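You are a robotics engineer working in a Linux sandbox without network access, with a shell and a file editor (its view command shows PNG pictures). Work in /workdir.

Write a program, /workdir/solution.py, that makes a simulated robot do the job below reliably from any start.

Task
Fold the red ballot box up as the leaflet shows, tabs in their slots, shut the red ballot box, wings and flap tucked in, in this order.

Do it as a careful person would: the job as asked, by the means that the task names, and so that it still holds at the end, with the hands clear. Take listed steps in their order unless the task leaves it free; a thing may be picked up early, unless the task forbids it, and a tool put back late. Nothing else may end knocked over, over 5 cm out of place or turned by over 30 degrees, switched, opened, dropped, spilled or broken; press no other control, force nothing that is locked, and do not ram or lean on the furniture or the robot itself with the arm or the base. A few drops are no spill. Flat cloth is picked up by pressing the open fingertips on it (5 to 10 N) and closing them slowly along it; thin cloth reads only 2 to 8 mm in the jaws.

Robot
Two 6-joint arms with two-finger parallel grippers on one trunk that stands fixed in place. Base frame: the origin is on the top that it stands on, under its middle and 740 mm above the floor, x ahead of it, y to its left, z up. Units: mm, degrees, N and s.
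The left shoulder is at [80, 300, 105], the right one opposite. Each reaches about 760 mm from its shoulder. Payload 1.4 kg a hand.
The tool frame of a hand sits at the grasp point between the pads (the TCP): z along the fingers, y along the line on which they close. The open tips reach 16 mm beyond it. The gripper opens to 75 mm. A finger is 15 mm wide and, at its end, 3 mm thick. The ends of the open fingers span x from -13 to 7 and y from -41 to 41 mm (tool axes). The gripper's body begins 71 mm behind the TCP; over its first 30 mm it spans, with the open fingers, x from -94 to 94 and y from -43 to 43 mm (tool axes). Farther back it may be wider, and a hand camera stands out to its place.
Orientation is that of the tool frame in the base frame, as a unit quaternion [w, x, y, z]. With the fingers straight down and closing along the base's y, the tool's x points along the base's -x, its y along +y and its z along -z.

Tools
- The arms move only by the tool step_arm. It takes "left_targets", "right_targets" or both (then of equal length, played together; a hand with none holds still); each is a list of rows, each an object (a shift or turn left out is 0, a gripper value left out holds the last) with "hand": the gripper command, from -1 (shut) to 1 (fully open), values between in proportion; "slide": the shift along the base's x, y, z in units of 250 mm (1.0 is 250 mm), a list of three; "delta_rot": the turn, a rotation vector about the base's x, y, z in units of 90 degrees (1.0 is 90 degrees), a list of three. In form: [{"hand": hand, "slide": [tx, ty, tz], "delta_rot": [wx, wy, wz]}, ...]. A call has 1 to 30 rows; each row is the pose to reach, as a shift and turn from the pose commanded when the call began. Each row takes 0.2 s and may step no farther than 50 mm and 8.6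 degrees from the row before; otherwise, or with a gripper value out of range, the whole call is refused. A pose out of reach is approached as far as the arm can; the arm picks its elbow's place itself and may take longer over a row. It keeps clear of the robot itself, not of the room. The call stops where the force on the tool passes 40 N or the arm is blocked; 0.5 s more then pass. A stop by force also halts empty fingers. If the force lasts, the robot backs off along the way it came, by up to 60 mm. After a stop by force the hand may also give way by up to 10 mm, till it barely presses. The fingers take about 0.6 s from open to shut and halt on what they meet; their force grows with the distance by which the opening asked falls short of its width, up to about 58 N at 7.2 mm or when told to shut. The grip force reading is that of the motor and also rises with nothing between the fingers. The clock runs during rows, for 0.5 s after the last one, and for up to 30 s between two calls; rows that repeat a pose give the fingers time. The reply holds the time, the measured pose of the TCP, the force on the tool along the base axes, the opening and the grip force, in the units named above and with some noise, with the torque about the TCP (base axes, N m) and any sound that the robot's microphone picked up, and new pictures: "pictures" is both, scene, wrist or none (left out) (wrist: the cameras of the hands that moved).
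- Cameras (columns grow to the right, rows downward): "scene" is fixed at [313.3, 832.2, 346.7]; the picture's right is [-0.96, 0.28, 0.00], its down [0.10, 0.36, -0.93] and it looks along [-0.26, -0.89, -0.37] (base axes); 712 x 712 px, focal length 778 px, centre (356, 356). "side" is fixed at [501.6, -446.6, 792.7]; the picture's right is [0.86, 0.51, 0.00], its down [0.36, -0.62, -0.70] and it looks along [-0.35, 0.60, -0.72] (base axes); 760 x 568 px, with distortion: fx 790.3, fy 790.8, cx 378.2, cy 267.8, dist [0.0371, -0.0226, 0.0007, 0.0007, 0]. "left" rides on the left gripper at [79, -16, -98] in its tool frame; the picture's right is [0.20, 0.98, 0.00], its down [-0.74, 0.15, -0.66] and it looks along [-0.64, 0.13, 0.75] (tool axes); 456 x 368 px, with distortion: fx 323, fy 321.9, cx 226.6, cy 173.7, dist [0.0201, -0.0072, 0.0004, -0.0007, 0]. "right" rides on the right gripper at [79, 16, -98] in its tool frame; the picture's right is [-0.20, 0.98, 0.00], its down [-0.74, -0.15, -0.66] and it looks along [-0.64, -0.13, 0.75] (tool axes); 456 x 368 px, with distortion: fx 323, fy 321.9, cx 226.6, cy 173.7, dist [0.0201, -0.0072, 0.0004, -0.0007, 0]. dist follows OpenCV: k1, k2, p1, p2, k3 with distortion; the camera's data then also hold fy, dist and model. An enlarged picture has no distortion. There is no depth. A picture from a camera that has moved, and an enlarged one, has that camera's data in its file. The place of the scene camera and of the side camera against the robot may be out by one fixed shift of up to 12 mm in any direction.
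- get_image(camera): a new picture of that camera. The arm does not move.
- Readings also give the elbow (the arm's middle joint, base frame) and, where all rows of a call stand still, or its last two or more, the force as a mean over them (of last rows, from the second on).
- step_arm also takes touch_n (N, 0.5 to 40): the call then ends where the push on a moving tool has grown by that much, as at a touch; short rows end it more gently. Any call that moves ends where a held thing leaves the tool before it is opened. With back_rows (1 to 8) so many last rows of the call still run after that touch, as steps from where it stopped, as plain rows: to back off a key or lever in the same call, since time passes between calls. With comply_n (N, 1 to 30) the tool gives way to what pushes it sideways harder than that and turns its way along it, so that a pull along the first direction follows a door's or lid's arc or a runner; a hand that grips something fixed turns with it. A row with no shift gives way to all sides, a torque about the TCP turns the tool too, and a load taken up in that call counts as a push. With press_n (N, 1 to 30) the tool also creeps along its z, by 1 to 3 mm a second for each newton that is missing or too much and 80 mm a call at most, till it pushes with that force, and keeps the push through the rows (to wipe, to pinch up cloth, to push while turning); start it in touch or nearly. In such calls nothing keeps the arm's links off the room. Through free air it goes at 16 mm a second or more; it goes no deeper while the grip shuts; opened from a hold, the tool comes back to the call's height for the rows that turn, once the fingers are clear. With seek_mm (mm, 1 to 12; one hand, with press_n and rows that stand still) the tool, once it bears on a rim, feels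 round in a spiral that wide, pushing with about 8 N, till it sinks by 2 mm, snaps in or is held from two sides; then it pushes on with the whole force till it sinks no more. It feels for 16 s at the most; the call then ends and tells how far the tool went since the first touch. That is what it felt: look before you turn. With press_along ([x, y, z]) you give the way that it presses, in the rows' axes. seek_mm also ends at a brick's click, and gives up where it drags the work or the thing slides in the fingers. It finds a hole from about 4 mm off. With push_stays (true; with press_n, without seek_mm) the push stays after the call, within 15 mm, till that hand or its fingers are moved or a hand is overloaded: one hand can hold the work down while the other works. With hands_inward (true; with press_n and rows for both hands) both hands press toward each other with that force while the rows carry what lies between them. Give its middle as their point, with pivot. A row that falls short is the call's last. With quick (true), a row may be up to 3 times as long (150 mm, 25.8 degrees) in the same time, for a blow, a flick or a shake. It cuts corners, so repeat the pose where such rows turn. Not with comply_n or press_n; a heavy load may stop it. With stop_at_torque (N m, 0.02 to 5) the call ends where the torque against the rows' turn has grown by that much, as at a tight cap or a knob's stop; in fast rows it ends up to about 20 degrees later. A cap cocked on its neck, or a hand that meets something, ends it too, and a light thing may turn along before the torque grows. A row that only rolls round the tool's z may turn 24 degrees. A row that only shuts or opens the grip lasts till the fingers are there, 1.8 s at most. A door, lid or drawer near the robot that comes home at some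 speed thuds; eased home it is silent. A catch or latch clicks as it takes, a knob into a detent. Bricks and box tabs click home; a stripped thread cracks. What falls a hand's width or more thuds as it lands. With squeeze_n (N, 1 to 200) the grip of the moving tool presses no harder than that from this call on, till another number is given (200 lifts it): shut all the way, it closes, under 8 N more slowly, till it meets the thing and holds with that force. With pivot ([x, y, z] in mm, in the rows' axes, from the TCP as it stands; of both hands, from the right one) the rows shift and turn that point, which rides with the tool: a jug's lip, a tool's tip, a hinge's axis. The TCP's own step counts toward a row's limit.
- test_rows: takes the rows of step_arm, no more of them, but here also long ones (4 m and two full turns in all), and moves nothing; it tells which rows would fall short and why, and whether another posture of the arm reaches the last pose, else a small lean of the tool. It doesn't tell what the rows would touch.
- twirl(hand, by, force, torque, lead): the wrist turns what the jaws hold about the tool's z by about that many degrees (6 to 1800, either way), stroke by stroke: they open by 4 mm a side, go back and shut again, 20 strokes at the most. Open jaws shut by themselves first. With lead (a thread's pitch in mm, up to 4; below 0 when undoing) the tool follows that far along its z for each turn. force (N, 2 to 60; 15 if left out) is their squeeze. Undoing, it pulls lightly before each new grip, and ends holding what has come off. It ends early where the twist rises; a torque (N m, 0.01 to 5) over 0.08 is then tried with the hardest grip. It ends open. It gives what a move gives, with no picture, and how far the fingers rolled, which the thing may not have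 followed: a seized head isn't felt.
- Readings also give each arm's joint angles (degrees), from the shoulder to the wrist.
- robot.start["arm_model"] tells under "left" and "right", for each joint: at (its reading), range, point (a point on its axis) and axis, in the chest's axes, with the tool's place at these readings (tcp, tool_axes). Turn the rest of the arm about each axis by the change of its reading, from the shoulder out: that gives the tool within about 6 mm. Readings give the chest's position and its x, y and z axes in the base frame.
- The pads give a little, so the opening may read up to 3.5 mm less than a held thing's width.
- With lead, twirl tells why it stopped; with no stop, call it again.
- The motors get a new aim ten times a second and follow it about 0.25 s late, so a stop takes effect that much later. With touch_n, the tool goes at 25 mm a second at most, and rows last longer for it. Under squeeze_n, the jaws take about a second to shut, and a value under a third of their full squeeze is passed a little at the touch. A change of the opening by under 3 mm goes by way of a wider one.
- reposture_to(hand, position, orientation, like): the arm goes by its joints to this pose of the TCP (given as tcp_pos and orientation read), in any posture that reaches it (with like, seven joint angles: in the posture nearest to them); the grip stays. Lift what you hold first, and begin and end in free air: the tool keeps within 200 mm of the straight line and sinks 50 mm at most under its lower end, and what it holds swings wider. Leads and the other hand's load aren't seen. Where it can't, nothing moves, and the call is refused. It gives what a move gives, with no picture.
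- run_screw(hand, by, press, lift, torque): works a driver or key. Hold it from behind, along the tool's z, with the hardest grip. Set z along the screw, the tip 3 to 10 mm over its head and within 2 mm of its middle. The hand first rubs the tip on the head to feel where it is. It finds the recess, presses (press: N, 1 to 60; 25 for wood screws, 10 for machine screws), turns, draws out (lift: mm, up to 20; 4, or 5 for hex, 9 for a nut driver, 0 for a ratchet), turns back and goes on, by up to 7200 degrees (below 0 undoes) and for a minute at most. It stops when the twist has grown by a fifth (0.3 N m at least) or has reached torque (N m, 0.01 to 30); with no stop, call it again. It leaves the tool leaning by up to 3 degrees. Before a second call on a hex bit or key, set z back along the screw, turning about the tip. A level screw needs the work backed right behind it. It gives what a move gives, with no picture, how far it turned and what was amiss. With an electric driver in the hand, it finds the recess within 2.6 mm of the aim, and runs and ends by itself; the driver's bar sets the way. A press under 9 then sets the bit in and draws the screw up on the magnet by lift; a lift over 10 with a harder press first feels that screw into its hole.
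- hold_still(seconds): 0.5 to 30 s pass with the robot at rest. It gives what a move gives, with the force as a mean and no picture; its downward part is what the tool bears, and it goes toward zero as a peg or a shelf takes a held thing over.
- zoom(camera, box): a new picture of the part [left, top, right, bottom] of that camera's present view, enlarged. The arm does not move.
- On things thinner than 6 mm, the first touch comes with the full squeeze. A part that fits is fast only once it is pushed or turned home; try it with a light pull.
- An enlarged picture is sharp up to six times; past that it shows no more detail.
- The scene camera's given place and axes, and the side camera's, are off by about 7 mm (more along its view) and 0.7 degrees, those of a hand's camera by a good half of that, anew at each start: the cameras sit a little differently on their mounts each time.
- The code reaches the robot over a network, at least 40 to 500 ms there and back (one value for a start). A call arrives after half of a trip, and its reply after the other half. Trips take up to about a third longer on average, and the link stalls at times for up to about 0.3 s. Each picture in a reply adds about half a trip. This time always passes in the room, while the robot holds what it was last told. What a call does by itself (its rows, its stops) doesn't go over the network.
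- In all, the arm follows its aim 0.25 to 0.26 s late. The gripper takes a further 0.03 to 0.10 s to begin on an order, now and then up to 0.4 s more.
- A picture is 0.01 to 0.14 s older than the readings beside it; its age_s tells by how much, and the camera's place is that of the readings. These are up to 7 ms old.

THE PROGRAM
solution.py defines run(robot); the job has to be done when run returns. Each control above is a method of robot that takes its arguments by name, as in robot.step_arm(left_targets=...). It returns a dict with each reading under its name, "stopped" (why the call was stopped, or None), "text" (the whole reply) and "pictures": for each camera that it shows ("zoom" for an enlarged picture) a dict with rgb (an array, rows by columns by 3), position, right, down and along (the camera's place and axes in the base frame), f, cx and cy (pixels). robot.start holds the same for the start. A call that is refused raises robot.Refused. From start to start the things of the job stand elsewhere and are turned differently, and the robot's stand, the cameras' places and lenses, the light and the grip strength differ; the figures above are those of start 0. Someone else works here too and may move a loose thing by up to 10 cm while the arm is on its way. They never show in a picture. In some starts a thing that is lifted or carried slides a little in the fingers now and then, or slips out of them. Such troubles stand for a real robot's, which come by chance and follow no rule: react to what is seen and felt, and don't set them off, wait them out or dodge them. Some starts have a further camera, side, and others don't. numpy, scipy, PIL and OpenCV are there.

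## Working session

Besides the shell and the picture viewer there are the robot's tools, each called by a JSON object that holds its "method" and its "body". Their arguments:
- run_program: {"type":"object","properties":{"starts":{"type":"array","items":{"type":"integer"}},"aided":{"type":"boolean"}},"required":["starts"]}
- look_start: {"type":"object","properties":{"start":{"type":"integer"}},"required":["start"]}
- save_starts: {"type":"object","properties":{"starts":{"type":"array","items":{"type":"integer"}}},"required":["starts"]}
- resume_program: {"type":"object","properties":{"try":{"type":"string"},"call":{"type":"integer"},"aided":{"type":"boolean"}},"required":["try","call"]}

Start 0 reads:
t: 0.0
left_tcp_pos: [397.9, 295.7, 115.4]
left_orientation: [-0.006, -0.001, 1.0, -0.003]
left_contact_force: [-0.2, -1.0, 0.7]
left_moment: [0.0, -0.02, 0.0]
left_gripper_width: 75.1
left_grip_force: 0.1
left_joint angles: [0.4, 25.3, 0.0, 75.9, 79.5, 89.6, 0.5]
left_elbow: [192.3, 297.3, 345.5]
right_tcp_pos: [397.1, -296.2, 120.6]
right_orientation: [-0.014, 0.0, 1.0, 0.003]
right_contact_force: [0.3, 1.4, 0.5]
right_moment: [-0.02, -0.02, -0.02]
right_gripper_width: 75.0
right_grip_force: 0.0
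right_joint angles: [0.4, 26.1, 0.0, 73.6, 81.8, 89.7, 0.4]
right_elbow: [198.2, -298.6, 342.2]
chest position: [-0.1, -0.1, 104.9]
chest axes: [[1.0, 0.0, 0.0], [0.0, 1.0, 0.0], [0.0, 0.0, 1.0]]
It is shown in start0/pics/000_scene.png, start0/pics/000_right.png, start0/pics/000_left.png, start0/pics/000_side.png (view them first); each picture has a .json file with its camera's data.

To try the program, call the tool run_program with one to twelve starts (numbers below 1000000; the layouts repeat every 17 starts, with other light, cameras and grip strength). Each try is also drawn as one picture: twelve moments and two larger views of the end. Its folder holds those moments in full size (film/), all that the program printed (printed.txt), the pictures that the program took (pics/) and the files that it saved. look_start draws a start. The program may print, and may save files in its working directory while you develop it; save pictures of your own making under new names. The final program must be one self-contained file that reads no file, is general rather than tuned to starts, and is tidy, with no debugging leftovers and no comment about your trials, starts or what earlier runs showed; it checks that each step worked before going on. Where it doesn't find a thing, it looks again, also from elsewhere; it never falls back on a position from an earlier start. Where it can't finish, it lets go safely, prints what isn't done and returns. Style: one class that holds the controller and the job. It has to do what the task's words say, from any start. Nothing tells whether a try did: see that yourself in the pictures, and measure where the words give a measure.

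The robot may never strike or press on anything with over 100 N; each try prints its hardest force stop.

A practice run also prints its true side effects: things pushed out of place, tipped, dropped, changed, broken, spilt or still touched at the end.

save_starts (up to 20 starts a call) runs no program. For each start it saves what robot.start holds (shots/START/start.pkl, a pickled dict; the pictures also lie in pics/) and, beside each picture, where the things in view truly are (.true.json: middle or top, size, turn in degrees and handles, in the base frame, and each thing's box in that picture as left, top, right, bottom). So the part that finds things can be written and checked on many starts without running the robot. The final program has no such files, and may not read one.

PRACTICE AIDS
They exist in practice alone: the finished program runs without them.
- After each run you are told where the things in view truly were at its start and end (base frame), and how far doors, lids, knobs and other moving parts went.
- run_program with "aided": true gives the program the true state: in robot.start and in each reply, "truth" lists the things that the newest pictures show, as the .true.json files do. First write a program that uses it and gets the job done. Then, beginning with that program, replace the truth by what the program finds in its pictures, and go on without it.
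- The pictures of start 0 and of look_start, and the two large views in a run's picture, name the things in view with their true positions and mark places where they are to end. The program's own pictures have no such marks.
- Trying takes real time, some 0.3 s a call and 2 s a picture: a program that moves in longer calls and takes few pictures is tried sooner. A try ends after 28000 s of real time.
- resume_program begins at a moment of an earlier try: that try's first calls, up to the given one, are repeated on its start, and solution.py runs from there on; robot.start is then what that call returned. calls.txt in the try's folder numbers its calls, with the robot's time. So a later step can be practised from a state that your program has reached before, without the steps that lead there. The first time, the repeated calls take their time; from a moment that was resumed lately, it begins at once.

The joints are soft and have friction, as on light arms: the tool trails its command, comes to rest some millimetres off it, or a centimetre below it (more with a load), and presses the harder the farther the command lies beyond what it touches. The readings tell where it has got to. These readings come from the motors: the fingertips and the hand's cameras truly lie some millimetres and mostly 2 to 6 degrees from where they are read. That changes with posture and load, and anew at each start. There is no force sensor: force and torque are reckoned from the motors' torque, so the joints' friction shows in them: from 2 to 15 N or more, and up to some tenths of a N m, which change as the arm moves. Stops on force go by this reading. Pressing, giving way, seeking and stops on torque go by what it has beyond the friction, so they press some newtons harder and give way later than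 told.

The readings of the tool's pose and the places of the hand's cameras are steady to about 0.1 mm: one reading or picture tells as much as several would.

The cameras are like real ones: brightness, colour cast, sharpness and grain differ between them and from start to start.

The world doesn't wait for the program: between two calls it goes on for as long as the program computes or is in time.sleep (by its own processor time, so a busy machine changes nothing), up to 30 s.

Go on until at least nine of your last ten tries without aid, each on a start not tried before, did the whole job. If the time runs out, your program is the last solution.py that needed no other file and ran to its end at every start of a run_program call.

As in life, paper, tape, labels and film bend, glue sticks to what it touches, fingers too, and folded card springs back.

```bash
cd /workdir; ls -laR . | head -50; cat start0/pics/*.json; nproc; free -g; python3 -V
```

```text
.:
total 16
drwxr-xr-x  4 agent agent 4096 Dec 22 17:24 .
drwxr-xr-x 22 root  root  4096 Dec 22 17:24 ..
drwxr-xr-x  2 agent agent 4096 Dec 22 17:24 pics
drwxr-xr-x  3 agent agent 4096 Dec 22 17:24 start0

./pics:
total 8
drwxr-xr-x 2 agent agent 4096 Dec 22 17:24 .
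drwxr-xr-x 4 agent agent 4096 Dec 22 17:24 ..

./start0:
total 12
drwxr-xr-x 3 agent agent 4096 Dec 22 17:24 .
drwxr-xr-x 4 agent agent 4096 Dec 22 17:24 ..
drwxr-xr-x 2 agent agent 4096 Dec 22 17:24 pics

./start0/pics:
total 1608
drwxr-xr-x 2 agent agent   4096 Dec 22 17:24 .
drwxr-xr-x 3 agent agent   4096 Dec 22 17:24 ..
-rw-r--r-- 1 agent agent    275 Jan  1  1970 000_left.json
-rw-r--r-- 1 agent agent 174005 Jan  1  1970 000_left.png
-rw-r--r-- 1 agent agent    275 Jan  1  1970 000_right.json
-rw-r--r-- 1 agent agent 173446 Jan  1  1970 000_right.png
-rw-r--r-- 1 agent agent    195 Jan  1  1970 000_scene.json
-rw-r--r-- 1 agent agent 697971 Jan  1  1970 000_scene.png
-rw-r--r-- 1 agent agent    272 Jan  1  1970 000_side.json
-rw-r--r-- 1 agent agent 566904 Jan  1  1970 000_side.png
{"position": [320.7, 279.7, 214.4], "right": [-0.2051, 0.9788, -0.0045], "down": [0.7459, 0.1592, 0.6469], "along": [0.6337, 0.1293, -0.7626], "f": 323.0, "cx": 226.6, "cy": 173.7, "fy": 321.9, "dist": [0.0201, -0.0072, 0.0004, -0.0007, 0], "model": "radial", "age_s": 0.118}{"position": [321.0, -281.7, 221.2], "right": [0.2028, 0.9793, -0.0004], "down": [0.7563, -0.1564, 0.6352], "along": [0.622, -0.129, -0.7724], "f": 323.0, "cx": 226.6, "cy": 173.7, "fy": 321.9, "dist": [0.0201, -0.0072, 0.0004, -0.0007, 0], "model": "radial", "age_s": 0.114}{"position": [313.3, 832.2, 346.7], "right": [-0.9604, 0.2786, 0.0], "down": [0.1031, 0.3553, -0.9291], "along": [-0.2588, -0.8923, -0.3699], "f": 778.0, "cx": 356.0, "cy": 356.0, "age_s": 0.123}{"position": [501.6, -446.6, 792.7], "right": [0.863, 0.5053, 0.0], "down": [0.3619, -0.6182, -0.6978], "along": [-0.3526, 0.6021, -0.7163], "f": 790.3, "cx": 378.2, "cy": 267.8, "fy": 790.8, "dist": [0.0371, -0.0226, 0.0007, 0.0007, 0], "model": "radial",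 "age_s": 0.119}2
               total        used        free      shared  buff/cache   available
Mem:               3           0           3           0           0           3
Swap:              0           0           0
Python 3.13.15
```

View /workdir/start0/pics/000_scene.png

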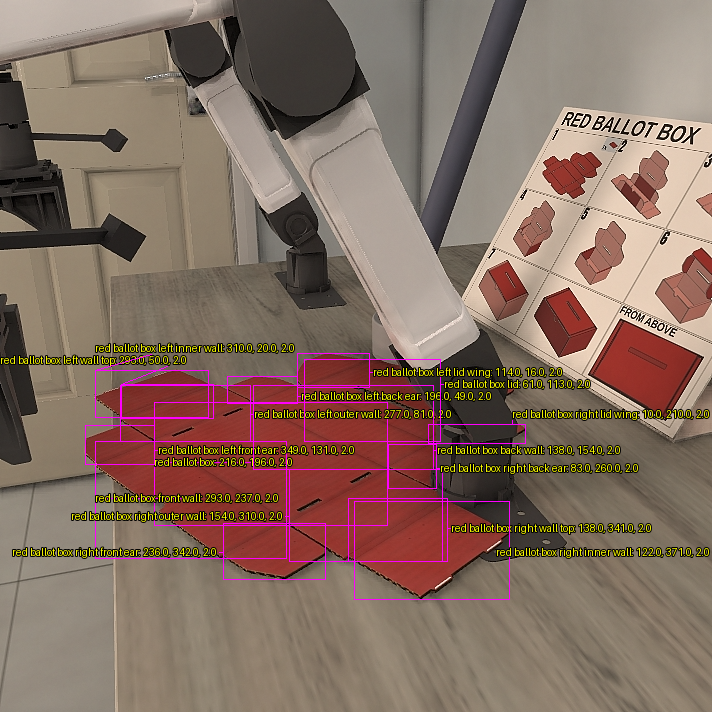

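View /workdir/start0/pics/000_side.png

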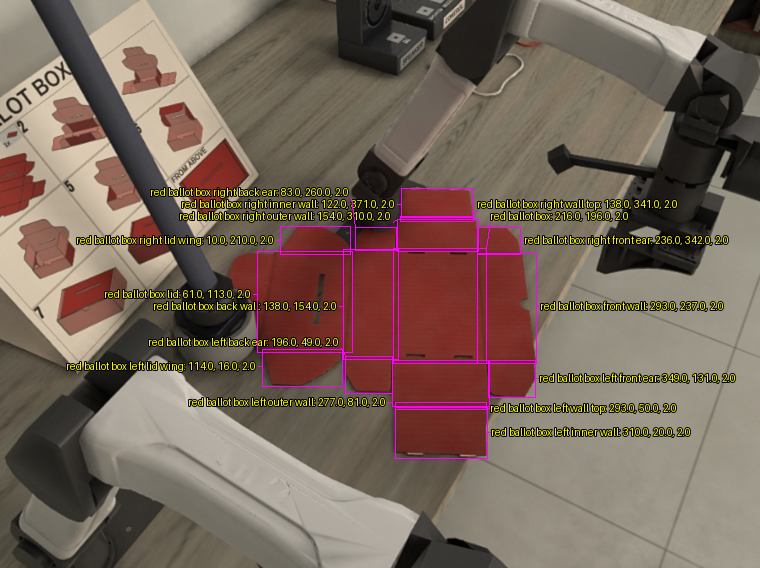

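View /workdir/start0/pics/000_left.png

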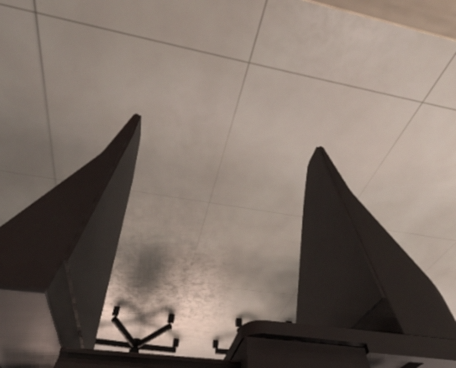

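View /workdir/start0/pics/000_right.png

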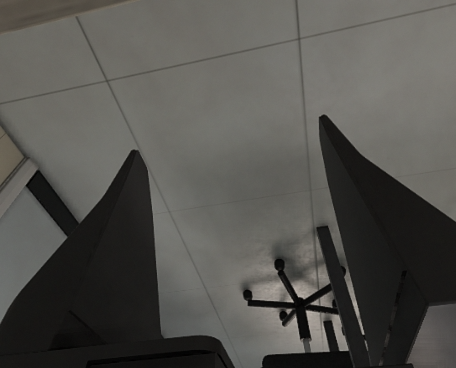

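{"method": "save_starts", "body": {"starts": [0,1,2,3,4,5,6,7,8,9,10,11,12,13,14,15,16]}}

```text
shots/0: start.pkl, pics/000_scene.true.json, pics/000_right.true.json, pics/000_left.true.json, pics/000_side.true.json
shots/1: start.pkl, pics/000_scene.true.json, pics/000_right.true.json, pics/000_left.true.json, pics/000_side.true.json
shots/2: start.pkl, pics/000_scene.true.json, pics/000_right.true.json, pics/000_left.true.json, pics/000_side.true.json
shots/3: start.pkl, pics/000_scene.true.json, pics/000_right.true.json, pics/000_left.true.json, pics/000_side.true.json
shots/4: start.pkl, pics/000_scene.true.json, pics/000_right.true.json, pics/000_left.true.json, pics/000_side.true.json
shots/5: start.pkl, pics/000_scene.true.json, pics/000_right.true.json, pics/000_left.true.json, pics/000_side.true.json
shots/6: start.pkl, pics/000_scene.true.json, pics/000_right.true.json, pics/000_left.true.json, pics/000_side.true.json
shots/7: start.pkl, pics/000_scene.true.json, pics/000_right.true.json, pics/000_left.true.json, pics/000_side.true.json
shots/8: start.pkl, pics/000_scene.true.json, pics/000_right.true.json, pics/000_left.true.json, pics/000_side.true.json
shots/9: start.pkl, pics/000_scene.true.json, pics/000_right.true.json, pics/000_left.true.json, pics/000_side.true.json
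shots/10: start.pkl, pics/000_scene.true.json, pics/000_right.true.json, pics/000_left.true.json, pics/000_side.true.json
shots/11: start.pkl, pics/000_scene.true.json, pics/000_right.true.json, pics/000_left.true.json, pics/000_side.true.json
shots/12: start.pkl, pics/000_scene.true.json, pics/000_right.true.json, pics/000_left.true.json, pics/000_side.true.json
shots/13: start.pkl, pics/000_scene.true.json, pics/000_right.true.json, pics/000_left.true.json, pics/000_side.true.json
shots/14: start.pkl, pics/000_scene.true.json, pics/000_right.true.json, pics/000_left.true.json, pics/000_side.true.json
shots/15: start.pkl, pics/000_scene.true.json, pics/000_right.true.json, pics/000_left.true.json, pics/000_side.true.json
shots/16: start.pkl, pics/000_scene.true.json, pics/000_right.true.json, pics/000_left.true.json, pics/000_side.true.json
```

```bash
cd /workdir; ls shots/0 shots/0/pics; cat shots/0/pics/000_side.true.json; echo; cat shots/0/pics/000_left.true.json; python3 -c "
import pickle
s=pickle.load(open('shots/0/start.pkl','rb'))
for k,v in s.items():
    if k=='pictures':
        for c,p in v.items(): print(c,{a:(b if a!='rgb' else b.shape) for a,b in p.items()})
    else: print(k,':',v)
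"; pip list 2>/dev/null
```

```text
shots/0:
pics
start.pkl

shots/0/pics:
000_left.json
000_left.png
000_left.true.json
000_right.json
000_right.png
000_right.true.json
000_scene.json
000_scene.png
000_scene.true.json
000_side.json
000_side.png
000_side.true.json
{"time_s": 0.0, "things": [{"name": "red ballot box", "centre": [216.0, 196.0, 2.0], "size": [196.0, 113.0, 3.0], "yaw": 118.0, "tilt": 0, "foot_top_z": [0.0, 3.0], "box": [393, 248, 486, 363]}, {"name": "red ballot box front wall", "centre": [293.0, 237.0, 2.0], "moves": "turns", "axis": [0.47, -0.88, 0.0], "pivot": [266.0, 222.0, 2.0], "now": 0.0, "shut_open": [90.0, 0.0], "box": [477, 253, 536, 363]}, {"name": "red ballot box right front ear", "centre": [236.0, 342.0, 2.0], "handles": [[223.0, 357.0, 2.0]], "moves": "turns", "axis": [0.88, 0.47, 0.0], "pivot": [249.0, 321.0, 2.0], "now": -0.0, "shut_open": [90.0, 0.0], "box": [477, 227, 520, 254]}, {"name": "red ballot box left front ear", "centre": [349.0, 131.0, 2.0], "handles": [[354.0, 112.0, 2.0]], "moves": "turns", "axis": [-0.88, -0.47, 0.0], "pivot": [339.0, 154.0, 2.0], "now": -0.0, "shut_open": [90.0, 0.0], "box": [488, 360, 535, 397]}, {"name": "red ballot box right outer wall", "centre": [154.0, 310.0, 2.0], "moves": "turns", "axis": [0.88, 0.47, 0.0], "pivot": [169.0, 282.0, 2.0], "now": -0.0, "shut_open": [90.0, 0.0], "box": [397, 219, 478, 251]}, {"name": "red ballot box left outer wall", "centre": [277.0, 81.0, 2.0], "moves": "turns", "axis": [-0.88, -0.47, 0.0], "pivot": [262.0, 109.0, 2.0], "now": -0.0, "shut_open": [90.0, 0.0], "box": [392, 360, 489, 406]}, {"name": "red ballot box right wall top", "centre": [138.0, 341.0, 2.0], "moves": "turns", "axis": [0.88, 0.47, 0.0], "pivot": [140.0, 338.0, 2.0], "now": 0.0, "shut_open": [90.0, 0.0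], "box": [400, 216, 473, 221]}, {"name": "red ballot box left wall top", "centre": [293.0, 50.0, 2.0], "moves": "turns", "axis": [-0.88, -0.47, 0.0], "pivot": [292.0, 53.0, 2.0], "now": 0.0, "shut_open": [90.0, 0.0], "box": [395, 402, 486, 409]}, {"name": "red ballot box right inner wall", "centre": [122.0, 371.0, 2.0], "handles": [[111.0, 392.0, 2.0]], "moves": "turns", "axis": [0.88, 0.47, 0.0], "pivot": [137.0, 344.0, 2.0], "now": 0.0, "shut_open": [90.0, 0.0], "box": [401, 188, 473, 217]}, {"name": "red ballot box left inner wall", "centre": [310.0, 20.0, 2.0], "handles": [[321.0, -1.0, 2.0]], "moves": "turns", "axis": [-0.88, -0.47, 0.0], "pivot": [295.0, 47.0, 2.0], "now": 0.0, "shut_open": [90.0, 0.0], "box": [395, 407, 487, 458]}, {"name": "red ballot box back wall", "centre": [138.0, 154.0, 2.0], "moves": "turns", "axis": [-0.47, 0.88, 0.0], "pivot": [166.0, 169.0, 2.0], "now": -0.0, "shut_open": [90.0, 0.0], "box": [343, 249, 398, 359]}, {"name": "red ballot box right back ear", "centre": [83.0, 260.0, 2.0], "handles": [[77.0, 279.0, 2.0]], "moves": "turns", "axis": [0.88, 0.47, 0.0], "pivot": [93.0, 237.0, 2.0], "now": -0.0, "shut_open": [90.0, 0.0], "box": [355, 227, 396, 250]}, {"name": "red ballot box left back ear", "centre": [196.0, 49.0, 2.0], "handles": [[208.0, 34.0, 2.0]], "moves": "turns", "axis": [-0.88, -0.47, 0.0], "pivot": [182.0, 70.0, 2.0], "now": 0.0, "shut_open": [90.0, 0.0], "box": [345, 356, 392, 393]}, {"name": "red ballot box lid", "centre": [61.0, 113.0, 2.0], "moves": "turns", "axis": [-0.47, 0.88, 0.0], "pivot": [110.0, 139.0, 2.0], "now": -0.0, "shut_open": [90.0, 0.0], "box": [257, 251, 352, 352]}, {"name": "red ballot box right lid wing", "centre": [10.0, 210.0, 2.0], "handles": [[-11.0, 225.0, 2.0]], "moves": "turns", "axis": [0.88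, 0.47, 0.0], "pivot": [22.0, 191.0, 2.0], "now": 0.0, "shut_open": [90.0, 0.0], "box": [280, 226, 350, 254]}, {"name": "red ballot box left lid wing", "centre": [114.0, 16.0, 2.0], "handles": [[114.0, -10.0, 2.0]], "moves": "turns", "axis": [-0.88, -0.47, 0.0], "pivot": [104.0, 37.0, 2.0], "now": 0.0, "shut_open": [90.0, 0.0], "box": [262, 349, 342, 386]}]}
{"time_s": 0.0, "things": [{"name": "red ballot box", "centre": [216.0, 196.0, 2.0], "size": [196.0, 113.0, 3.0], "yaw": 118.0, "tilt": 0, "foot_top_z": [0.0, 3.0]}, {"name": "red ballot box front wall", "centre": [293.0, 237.0, 2.0], "moves": "turns", "axis": [0.47, -0.88, 0.0], "pivot": [266.0, 222.0, 2.0], "now": 0.0, "shut_open": [90.0, 0.0]}, {"name": "red ballot box right front ear", "centre": [236.0, 342.0, 2.0], "handles": [[223.0, 357.0, 2.0]], "moves": "turns", "axis": [0.88, 0.47, 0.0], "pivot": [249.0, 321.0, 2.0], "now": -0.0, "shut_open": [90.0, 0.0]}, {"name": "red ballot box left front ear", "centre": [349.0, 131.0, 2.0], "handles": [[354.0, 112.0, 2.0]], "moves": "turns", "axis": [-0.88, -0.47, 0.0], "pivot": [339.0, 154.0, 2.0], "now": -0.0, "shut_open": [90.0, 0.0]}, {"name": "red ballot box right outer wall", "centre": [154.0, 310.0, 2.0], "moves": "turns", "axis": [0.88, 0.47, 0.0], "pivot": [169.0, 282.0, 2.0], "now": -0.0, "shut_open": [90.0, 0.0]}, {"name": "red ballot box left outer wall", "centre": [277.0, 81.0, 2.0], "moves": "turns", "axis": [-0.88, -0.47, 0.0], "pivot": [262.0, 109.0, 2.0], "now": -0.0, "shut_open": [90.0, 0.0]}, {"name": "red ballot box right wall top", "centre": [138.0, 341.0, 2.0], "moves": "turns", "axis": [0.88, 0.47, 0.0], "pivot": [140.0, 338.0, 2.0], "now": 0.0, "shut_open": [90.0, 0.0]}, {"name": "red ballot box left wall top", "centre": [293.0, 50.0, 2.0], "moves":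 "turns", "axis": [-0.88, -0.47, 0.0], "pivot": [292.0, 53.0, 2.0], "now": 0.0, "shut_open": [90.0, 0.0]}, {"name": "red ballot box right inner wall", "centre": [122.0, 371.0, 2.0], "handles": [[111.0, 392.0, 2.0]], "moves": "turns", "axis": [0.88, 0.47, 0.0], "pivot": [137.0, 344.0, 2.0], "now": 0.0, "shut_open": [90.0, 0.0]}, {"name": "red ballot box left inner wall", "centre": [310.0, 20.0, 2.0], "handles": [[321.0, -1.0, 2.0]], "moves": "turns", "axis": [-0.88, -0.47, 0.0], "pivot": [295.0, 47.0, 2.0], "now": 0.0, "shut_open": [90.0, 0.0]}, {"name": "red ballot box back wall", "centre": [138.0, 154.0, 2.0], "moves": "turns", "axis": [-0.47, 0.88, 0.0], "pivot": [166.0, 169.0, 2.0], "now": -0.0, "shut_open": [90.0, 0.0]}, {"name": "red ballot box right back ear", "centre": [83.0, 260.0, 2.0], "handles": [[77.0, 279.0, 2.0]], "moves": "turns", "axis": [0.88, 0.47, 0.0], "pivot": [93.0, 237.0, 2.0], "now": -0.0, "shut_open": [90.0, 0.0]}, {"name": "red ballot box left back ear", "centre": [196.0, 49.0, 2.0], "handles": [[208.0, 34.0, 2.0]], "moves": "turns", "axis": [-0.88, -0.47, 0.0], "pivot": [182.0, 70.0, 2.0], "now": 0.0, "shut_open": [90.0, 0.0]}, {"name": "red ballot box lid", "centre": [61.0, 113.0, 2.0], "moves": "turns", "axis": [-0.47, 0.88, 0.0], "pivot": [110.0, 139.0, 2.0], "now": -0.0, "shut_open": [90.0, 0.0]}, {"name": "red ballot box right lid wing", "centre": [10.0, 210.0, 2.0], "handles": [[-11.0, 225.0, 2.0]], "moves": "turns", "axis": [0.88, 0.47, 0.0], "pivot": [22.0, 191.0, 2.0], "now": 0.0, "shut_open": [90.0, 0.0]}, {"name": "red ballot box left lid wing", "centre": [114.0, 16.0, 2.0], "handles": [[114.0, -10.0, 2.0]], "moves": "turns", "axis": [-0.88, -0.47, 0.0], "pivot": [104.0, 37.0, 2.0], "now": 0.0, "shut_open": [90.0, 0.0]}]}stopped : None
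text : t: 0.0
left_tcp_pos: [397.9, 295.7, 115.4]
left_orientation: [-0.006, -0.001, 1.0, -0.003]
left_contact_force: [-0.2, -1.0, 0.7]
left_moment: [0.0, -0.02, 0.0]
left_gripper_width: 75.1
left_grip_force: 0.1
left_joint angles: [0.4, 25.3, 0.0, 75.9, 79.5, 89.6, 0.5]
left_elbow: [192.3, 297.3, 345.5]
right_tcp_pos: [397.1, -296.2, 120.6]
right_orientation: [-0.014, 0.0, 1.0, 0.003]
right_contact_force: [0.3, 1.4, 0.5]
right_moment: [-0.02, -0.02, -0.02]
right_gripper_width: 75.0
right_grip_force: 0.0
right_joint angles: [0.4, 26.1, 0.0, 73.6, 81.8, 89.7, 0.4]
right_elbow: [198.2, -298.6, 342.2]
chest position: [-0.1, -0.1, 104.9]
chest axes: [[1.0, 0.0, 0.0], [0.0, 1.0, 0.0], [0.0, 0.0, 1.0]]
t : 0.0
left_tcp_pos : [397.9, 295.7, 115.4]
left_orientation : [-0.006, -0.001, 1.0, -0.003]
left_contact_force : [-0.2, -1.0, 0.7]
left_moment : [0.0, -0.02, 0.0]
left_gripper_width : 75.1
left_grip_force : 0.1
left_joint angles : [0.4, 25.3, 0.0, 75.9, 79.5, 89.6, 0.5]
left_elbow : [192.3, 297.3, 345.5]
right_tcp_pos : [397.1, -296.2, 120.6]
right_orientation : [-0.014, 0.0, 1.0, 0.003]
right_contact_force : [0.3, 1.4, 0.5]
right_moment : [-0.02, -0.02, -0.02]
right_gripper_width : 75.0
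right_grip_force : 0.0
right_joint angles : [0.4, 26.1, 0.0, 73.6, 81.8, 89.7, 0.4]
right_elbow : [198.2, -298.6, 342.2]
chest position : [-0.1, -0.1, 104.9]
chest axes : [[1.0, 0.0, 0.0], [0.0, 1.0, 0.0], [0.0, 0.0, 1.0]]
scene {'position': array([313.3, 832.2, 346.7]), 'right': array([-0.9604,  0.2786,  0.    ]), 'down': array([ 0.1031,  0.3553, -0.9291]), 'along': array([-0.2588, -0.8923, -0.3699]), 'f': 778.0, 'cx': 356.0, 'cy': 356.0, 'age_s': 0.123, 'rgb': (712, 712, 3)}
right {'position': array([ 321. , -281.7,  221.2]), 'right': array([ 2.028e-01,  9.793e-01, -4.000e-04]), 'down': array([ 0.7563, -0.1564,  0.6352]), 'along': array([ 0.622 , -0.129 , -0.7724]), 'f': 323.0, 'cx': 226.6, 'cy': 173.7, 'fy': 321.9, 'dist': array([ 0.0201, -0.0072,  0.0004, -0.0007,  0.    ]), 'model': 'radial', 'age_s': 0.114, 'rgb': (368, 456, 3)}
left {'position': array([320.7, 279.7, 214.4]), 'right': array([-0.2051,  0.9788, -0.0045]), 'down': array([0.7459, 0.1592, 0.6469]), 'along': array([ 0.6337,  0.1293, -0.7626]), 'f': 323.0, 'cx': 226.6, 'cy': 173.7, 'fy': 321.9, 'dist': array([ 0.0201, -0.0072,  0.0004, -0.0007,  0.    ]), 'model': 'radial', 'age_s': 0.118, 'rgb': (368, 456, 3)}
side {'position': array([ 501.6, -446.6,  792.7]), 'right': array([0.863 , 0.5053, 0.    ]), 'down': array([ 0.3619, -0.6182, -0.6978]), 'along': array([-0.3526,  0.6021, -0.7163]), 'f': 790.3, 'cx': 378.2, 'cy': 267.8, 'fy': 790.8, 'dist': array([ 0.0371, -0.0226,  0.0007,  0.0007,  0.    ]), 'model': 'radial', 'age_s': 0.119, 'rgb': (568, 760, 3)}
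arm_model : {'left': {'at': [0.44, 25.29, 0.0, 75.88, 79.54, 89.59, 0.55], 'range': [[-148.0, 173.0], [-88.0, 118.0], [0.0, 0.0], [2.0, 175.0], [-88.0, 88.0], [2.0, 178.0], [-118.0, 118.0]], 'point': [[60.0, 300.0, -40.9], [80.0, 299.8, 0.0], [80.0, 299.8, 0.0], [192.8, 299.0, 238.7], [444.8, 297.0, 250.1], [483.3, 296.8, 175.7], [443.4, 296.8, 140.9]], 'axis': [[0.0, 0.0, -1.0], [0.0076, 1.0, 0.0], [0.0, 0.0, 0.0], [0.0076, 1.0, 0.0], [0.0076, 1.0, 0.0], [0.9999, -0.0076, -0.0124], [0.0125, 0.0071, 0.9999]], 'slides': [False, False, False, False, False, False, False], 'tcp': [397.8, 295.8, 10.4], 'tool_axes': [[-0.9999, -0.0019, 0.0125], [-0.002, 1.0, -0.007], [-0.0125, -0.0071, -0.9999]]}, 'right': {'at': [0.44, 26.13, 0.0, 73.64, 81.84, 89.67, 0.45], 'range': [[-148.0, 173.0], [-88.0, 118.0], [0.0, 0.0], [2.0, 175.0], [-88.0, 88.0], [2.0, 178.0], [-118.0, 118.0]], 'point': [[60.0, -300.0, -40.9], [80.0, -299.8, 0.0], [80.0, -299.8, 0.0], [196.3, -298.9, 237.0], [447.9, -297.0, 254.6], [485.3, -296.7, 179.5], [444.8, -296.8, 145.3]], 'axis': [[0.0, 0.0, 1.0], [-0.0077, 1.0, 0.0], [0.0, 0.0, 0.0], [-0.0077, 1.0, 0.0], [-0.0077, 1.0, 0.0], [-0.9996, -0.0077, 0.0282], [-0.0282, 0.0055, -0.9996]], 'slides': [False, False, False, False, False, False, False], 'tcp': [397.2, -296.1, 15.6], 'tool_axes': [[-0.9996, 0.0001, 0.0282], [0.0002, 1.0, 0.0055], [-0.0282, 0.0055, -0.9996]]}}
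```

```bash
cd /workdir; python3 -c "
import pickle,json,numpy as np
from PIL import Image
ims=[];sd=[]
for i in range(17):
    s=pickle.load(open(f'shots/{i}/start.pkl','rb'))
    t=json.load(open(f'shots/{i}/pics/000_scene.true.json'))
    b=[x for x in t['things'] if x['name'].endswith('box')]
    print(i,[(x['name'],x['centre'],x['size'],x['yaw']) for x in b],len(t['things']),list(s['pictures']),s['pictures']['scene']['position'],s['pictures']['side']['position'] if 'side' in s['pictures'] else None,s['left_tcp_pos'],s['right_tcp_pos'],s['chest position'],s['arm_model']['left']['point'][0])
    ims.append(Image.fromarray(s['pictures']['scene']['rgb']).resize((475,475)))
    if 'side' in s['pictures']: sd.append(Image.fromarray(s['pictures']['side']['rgb']).resize((475,355)))
for n,(a,b) in enumerate([(0,9),(9,17)]):
  W=Image.new('RGB',(475*3,475*3))
  for k,im in enumerate(ims[a:b]): W.paste(im,(475*(k%3),475*(k//3)))
  W.save(f'pics/scenes{n}.png')
W=Image.new('RGB',(475*4,355*5))
for k,im in enumerate(sd): W.paste(im,(475*(k%4),355*(k//4)))
W.save('pics/sides.png')
"; python3 -c "import cv2,scipy,numpy;print(cv2.__version__,scipy.__version__,numpy.__version__)"; python3 -c "import matplotlib"; python3 -c "import mujoco"; which gcc g++
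```

```text
0 [('red ballot box', [216.0, 196.0, 2.0], [196.0, 113.0, 3.0], 118.0)] 16 ['scene', 'right', 'left', 'side'] [313.3 832.2 346.7] [ 501.6 -446.6  792.7] [397.9, 295.7, 115.4] [397.1, -296.2, 120.6] [-0.1, -0.1, 104.9] [60.0, 300.0, -40.9]
1 [('red ballot box', [133.0, -30.0, 2.0], [196.0, 113.0, 3.0], 78.0)] 12 ['scene', 'right', 'left', 'side'] [ 255.2   21.8 1011.9] [-321.   813.   945.8] [395.0, 295.7, 115.3] [397.8, -295.4, 120.4] [0.0, -0.1, 104.9] [60.0, 300.0, -40.9]
2 [('red ballot box', [182.0, -31.0, 2.0], [196.0, 113.0, 3.0], 110.0)] 15 ['scene', 'right', 'left', 'side'] [ 205.4 -840.4  340.1] [ 627.9  727.9 1013. ] [397.1, 296.2, 114.3] [398.6, -296.0, 120.3] [-0.0, -0.0, 105.1] [60.0, 300.0, -40.9]
3 [('red ballot box', [138.0, 46.0, 2.0], [196.0, 113.0, 3.0], 86.0)] 13 ['scene', 'right', 'left', 'side'] [ 385.  1090.8  599.2] [ 771.1 -473.1 1056.1] [397.4, 295.9, 125.8] [398.2, -295.9, 127.3] [0.1, -0.0, 104.9] [60.0, 300.0, -40.9]
4 [('red ballot box', [127.0, 11.0, 2.0], [196.0, 113.0, 3.0], -83.0)] 16 ['scene', 'right', 'left', 'side'] [-727.1  621.7  585.9] [ -48.9 -491.   784.1] [304.7, 297.0, 129.6] [398.8, -297.0, 126.9] [0.1, -0.0, 105.0] [60.0, 300.0, -40.9]
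5 [('red ballot box', [218.0, 98.0, 2.0], [196.0, 113.0, 3.0], 114.0)] 16 ['scene', 'right', 'left', 'side'] [294.8 793.3 387.4] [ 871.3 -503.4  976.4] [398.3, 295.8, 114.5] [397.3, -295.8, 120.7] [0.1, -0.0, 104.9] [60.0, 300.0, -40.9]
6 [('red ballot box', [186.0, 63.0, 2.0], [196.0, 113.0, 3.0], 111.0)] 14 ['scene', 'right', 'left', 'side'] [ 524.7 1436.7  708.8] [-85.7 529.7 781.8] [396.4, 295.7, 117.3] [395.4, -296.6, 123.0] [0.1, 0.1, 105.1] [60.0, 300.0, -40.9]
7 [('red ballot box', [189.0, 48.0, 2.0], [196.0, 113.0, 3.0], 68.0)] 15 ['scene', 'right', 'left', 'side'] [ 392.4 -746.8  435.4] [ 612.3  602.5 1073.4] [393.7, 296.6, 129.2] [398.5, -296.4, 126.9] [0.0, -0.1, 104.9] [60.0, 300.0, -40.9]
8 [('red ballot box', [216.0, -7.0, 2.0], [196.0, 113.0, 3.0], 73.0)] 15 ['scene', 'right', 'left', 'side'] [ 511.4 -999.6  641.2] [ 694.8  906.6 1324.3] [396.8, 295.8, 116.4] [396.5, -296.8, 121.9] [0.1, 0.1, 105.0] [60.0, 300.0, -40.9]
9 [('red ballot box', [214.0, 124.0, 2.0], [196.0, 113.0, 3.0], 72.0)] 15 ['scene', 'right', 'left', 'side'] [334.9 784.5 381.7] [ 751.  1735.5 1159.6] [396.8, 295.4, 115.3] [397.4, -295.8, 120.8] [-0.0, -0.0, 105.1] [60.0, 300.0, -40.9]
10 [('red ballot box', [173.0, -49.0, 2.0], [196.0, 113.0, 3.0], 54.0)] 13 ['scene', 'right', 'left', 'side'] [  621.  -1010.8   562.2] [  3.6 643.2 688.5] [397.7, 295.8, 127.7] [398.7, -296.3, 127.5] [0.0, -0.0, 105.2] [60.0, 300.0, -40.9]
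11 [('red ballot box', [186.0, 17.0, 2.0], [196.0, 113.0, 3.0], 80.0)] 14 ['scene', 'right', 'left', 'side'] [491.6 786.7 324.1] [ 558.4 -371.7  846.3] [395.0, 296.4, 117.4] [397.2, -296.0, 120.7] [-0.2, 0.1, 105.2] [60.0, 300.0, -40.9]
12 [('red ballot box', [155.0, -46.0, 2.0], [196.0, 113.0, 3.0], 103.0)] 14 ['scene', 'right', 'left', 'side'] [ 382.8 -756.1  438.7] [ 658.9  552.3 1084.2] [396.7, 295.7, 113.2] [398.0, -296.7, 119.6] [-0.1, 0.1, 104.9] [60.0, 300.0, -40.9]
13 [('red ballot box', [164.0, -16.0, 2.0], [196.0, 113.0, 3.0], 77.0)] 14 ['scene', 'right', 'left', 'side'] [352.1  10.3 988.7] [ 555.7  583.1 1121.8] [397.1, 295.6, 115.8] [396.9, -296.6, 121.5] [0.1, -0.1, 105.0] [60.0, 300.0, -40.9]
14 [('red ballot box', [164.0, 55.0, 2.0], [196.0, 113.0, 3.0], 109.0)] 14 ['scene', 'right', 'left', 'side'] [ 400.2 1059.3  658.8] [ 616.2 -328.6  770.6] [396.3, 296.0, 116.9] [395.5, -296.5, 122.4] [0.0, -0.1, 105.0] [60.0, 300.0, -40.9]
15 [('red ballot box', [158.0, -35.0, 2.0], [196.0, 113.0, 3.0], 79.0)] 14 ['scene', 'right', 'left', 'side'] [  512.2 -1036.    598.2] [-11.9 629.6 696.9] [396.1, 295.7, 115.2] [397.2, -296.0, 120.6] [-0.0, -0.0, 104.9] [60.0, 300.0, -40.9]
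16 [('red ballot box', [167.0, 83.0, 2.0], [196.0, 113.0, 3.0], 89.0)] 14 ['scene', 'right', 'left', 'side'] [ 503.3 1096.6  499. ] [552.7 347.3 824.5] [396.2, 296.2, 115.1] [396.8, -296.3, 120.9] [0.0, -0.0, 105.0] [60.0, 300.0, -40.9]
4.12.0 1.16.1 2.3.5Traceback (most recent call last):
  File "<string>", line 1, in <module>
    import matplotlib
ModuleNotFoundError: No module named 'matplotlib'
which: no gcc in (/usr/local/sbin:/usr/local/bin:/usr/sbin:/usr/bin:/sbin:/bin)
which: no g++ in (/usr/local/sbin:/usr/local/bin:/usr/sbin:/usr/bin:/sbin:/bin)
```

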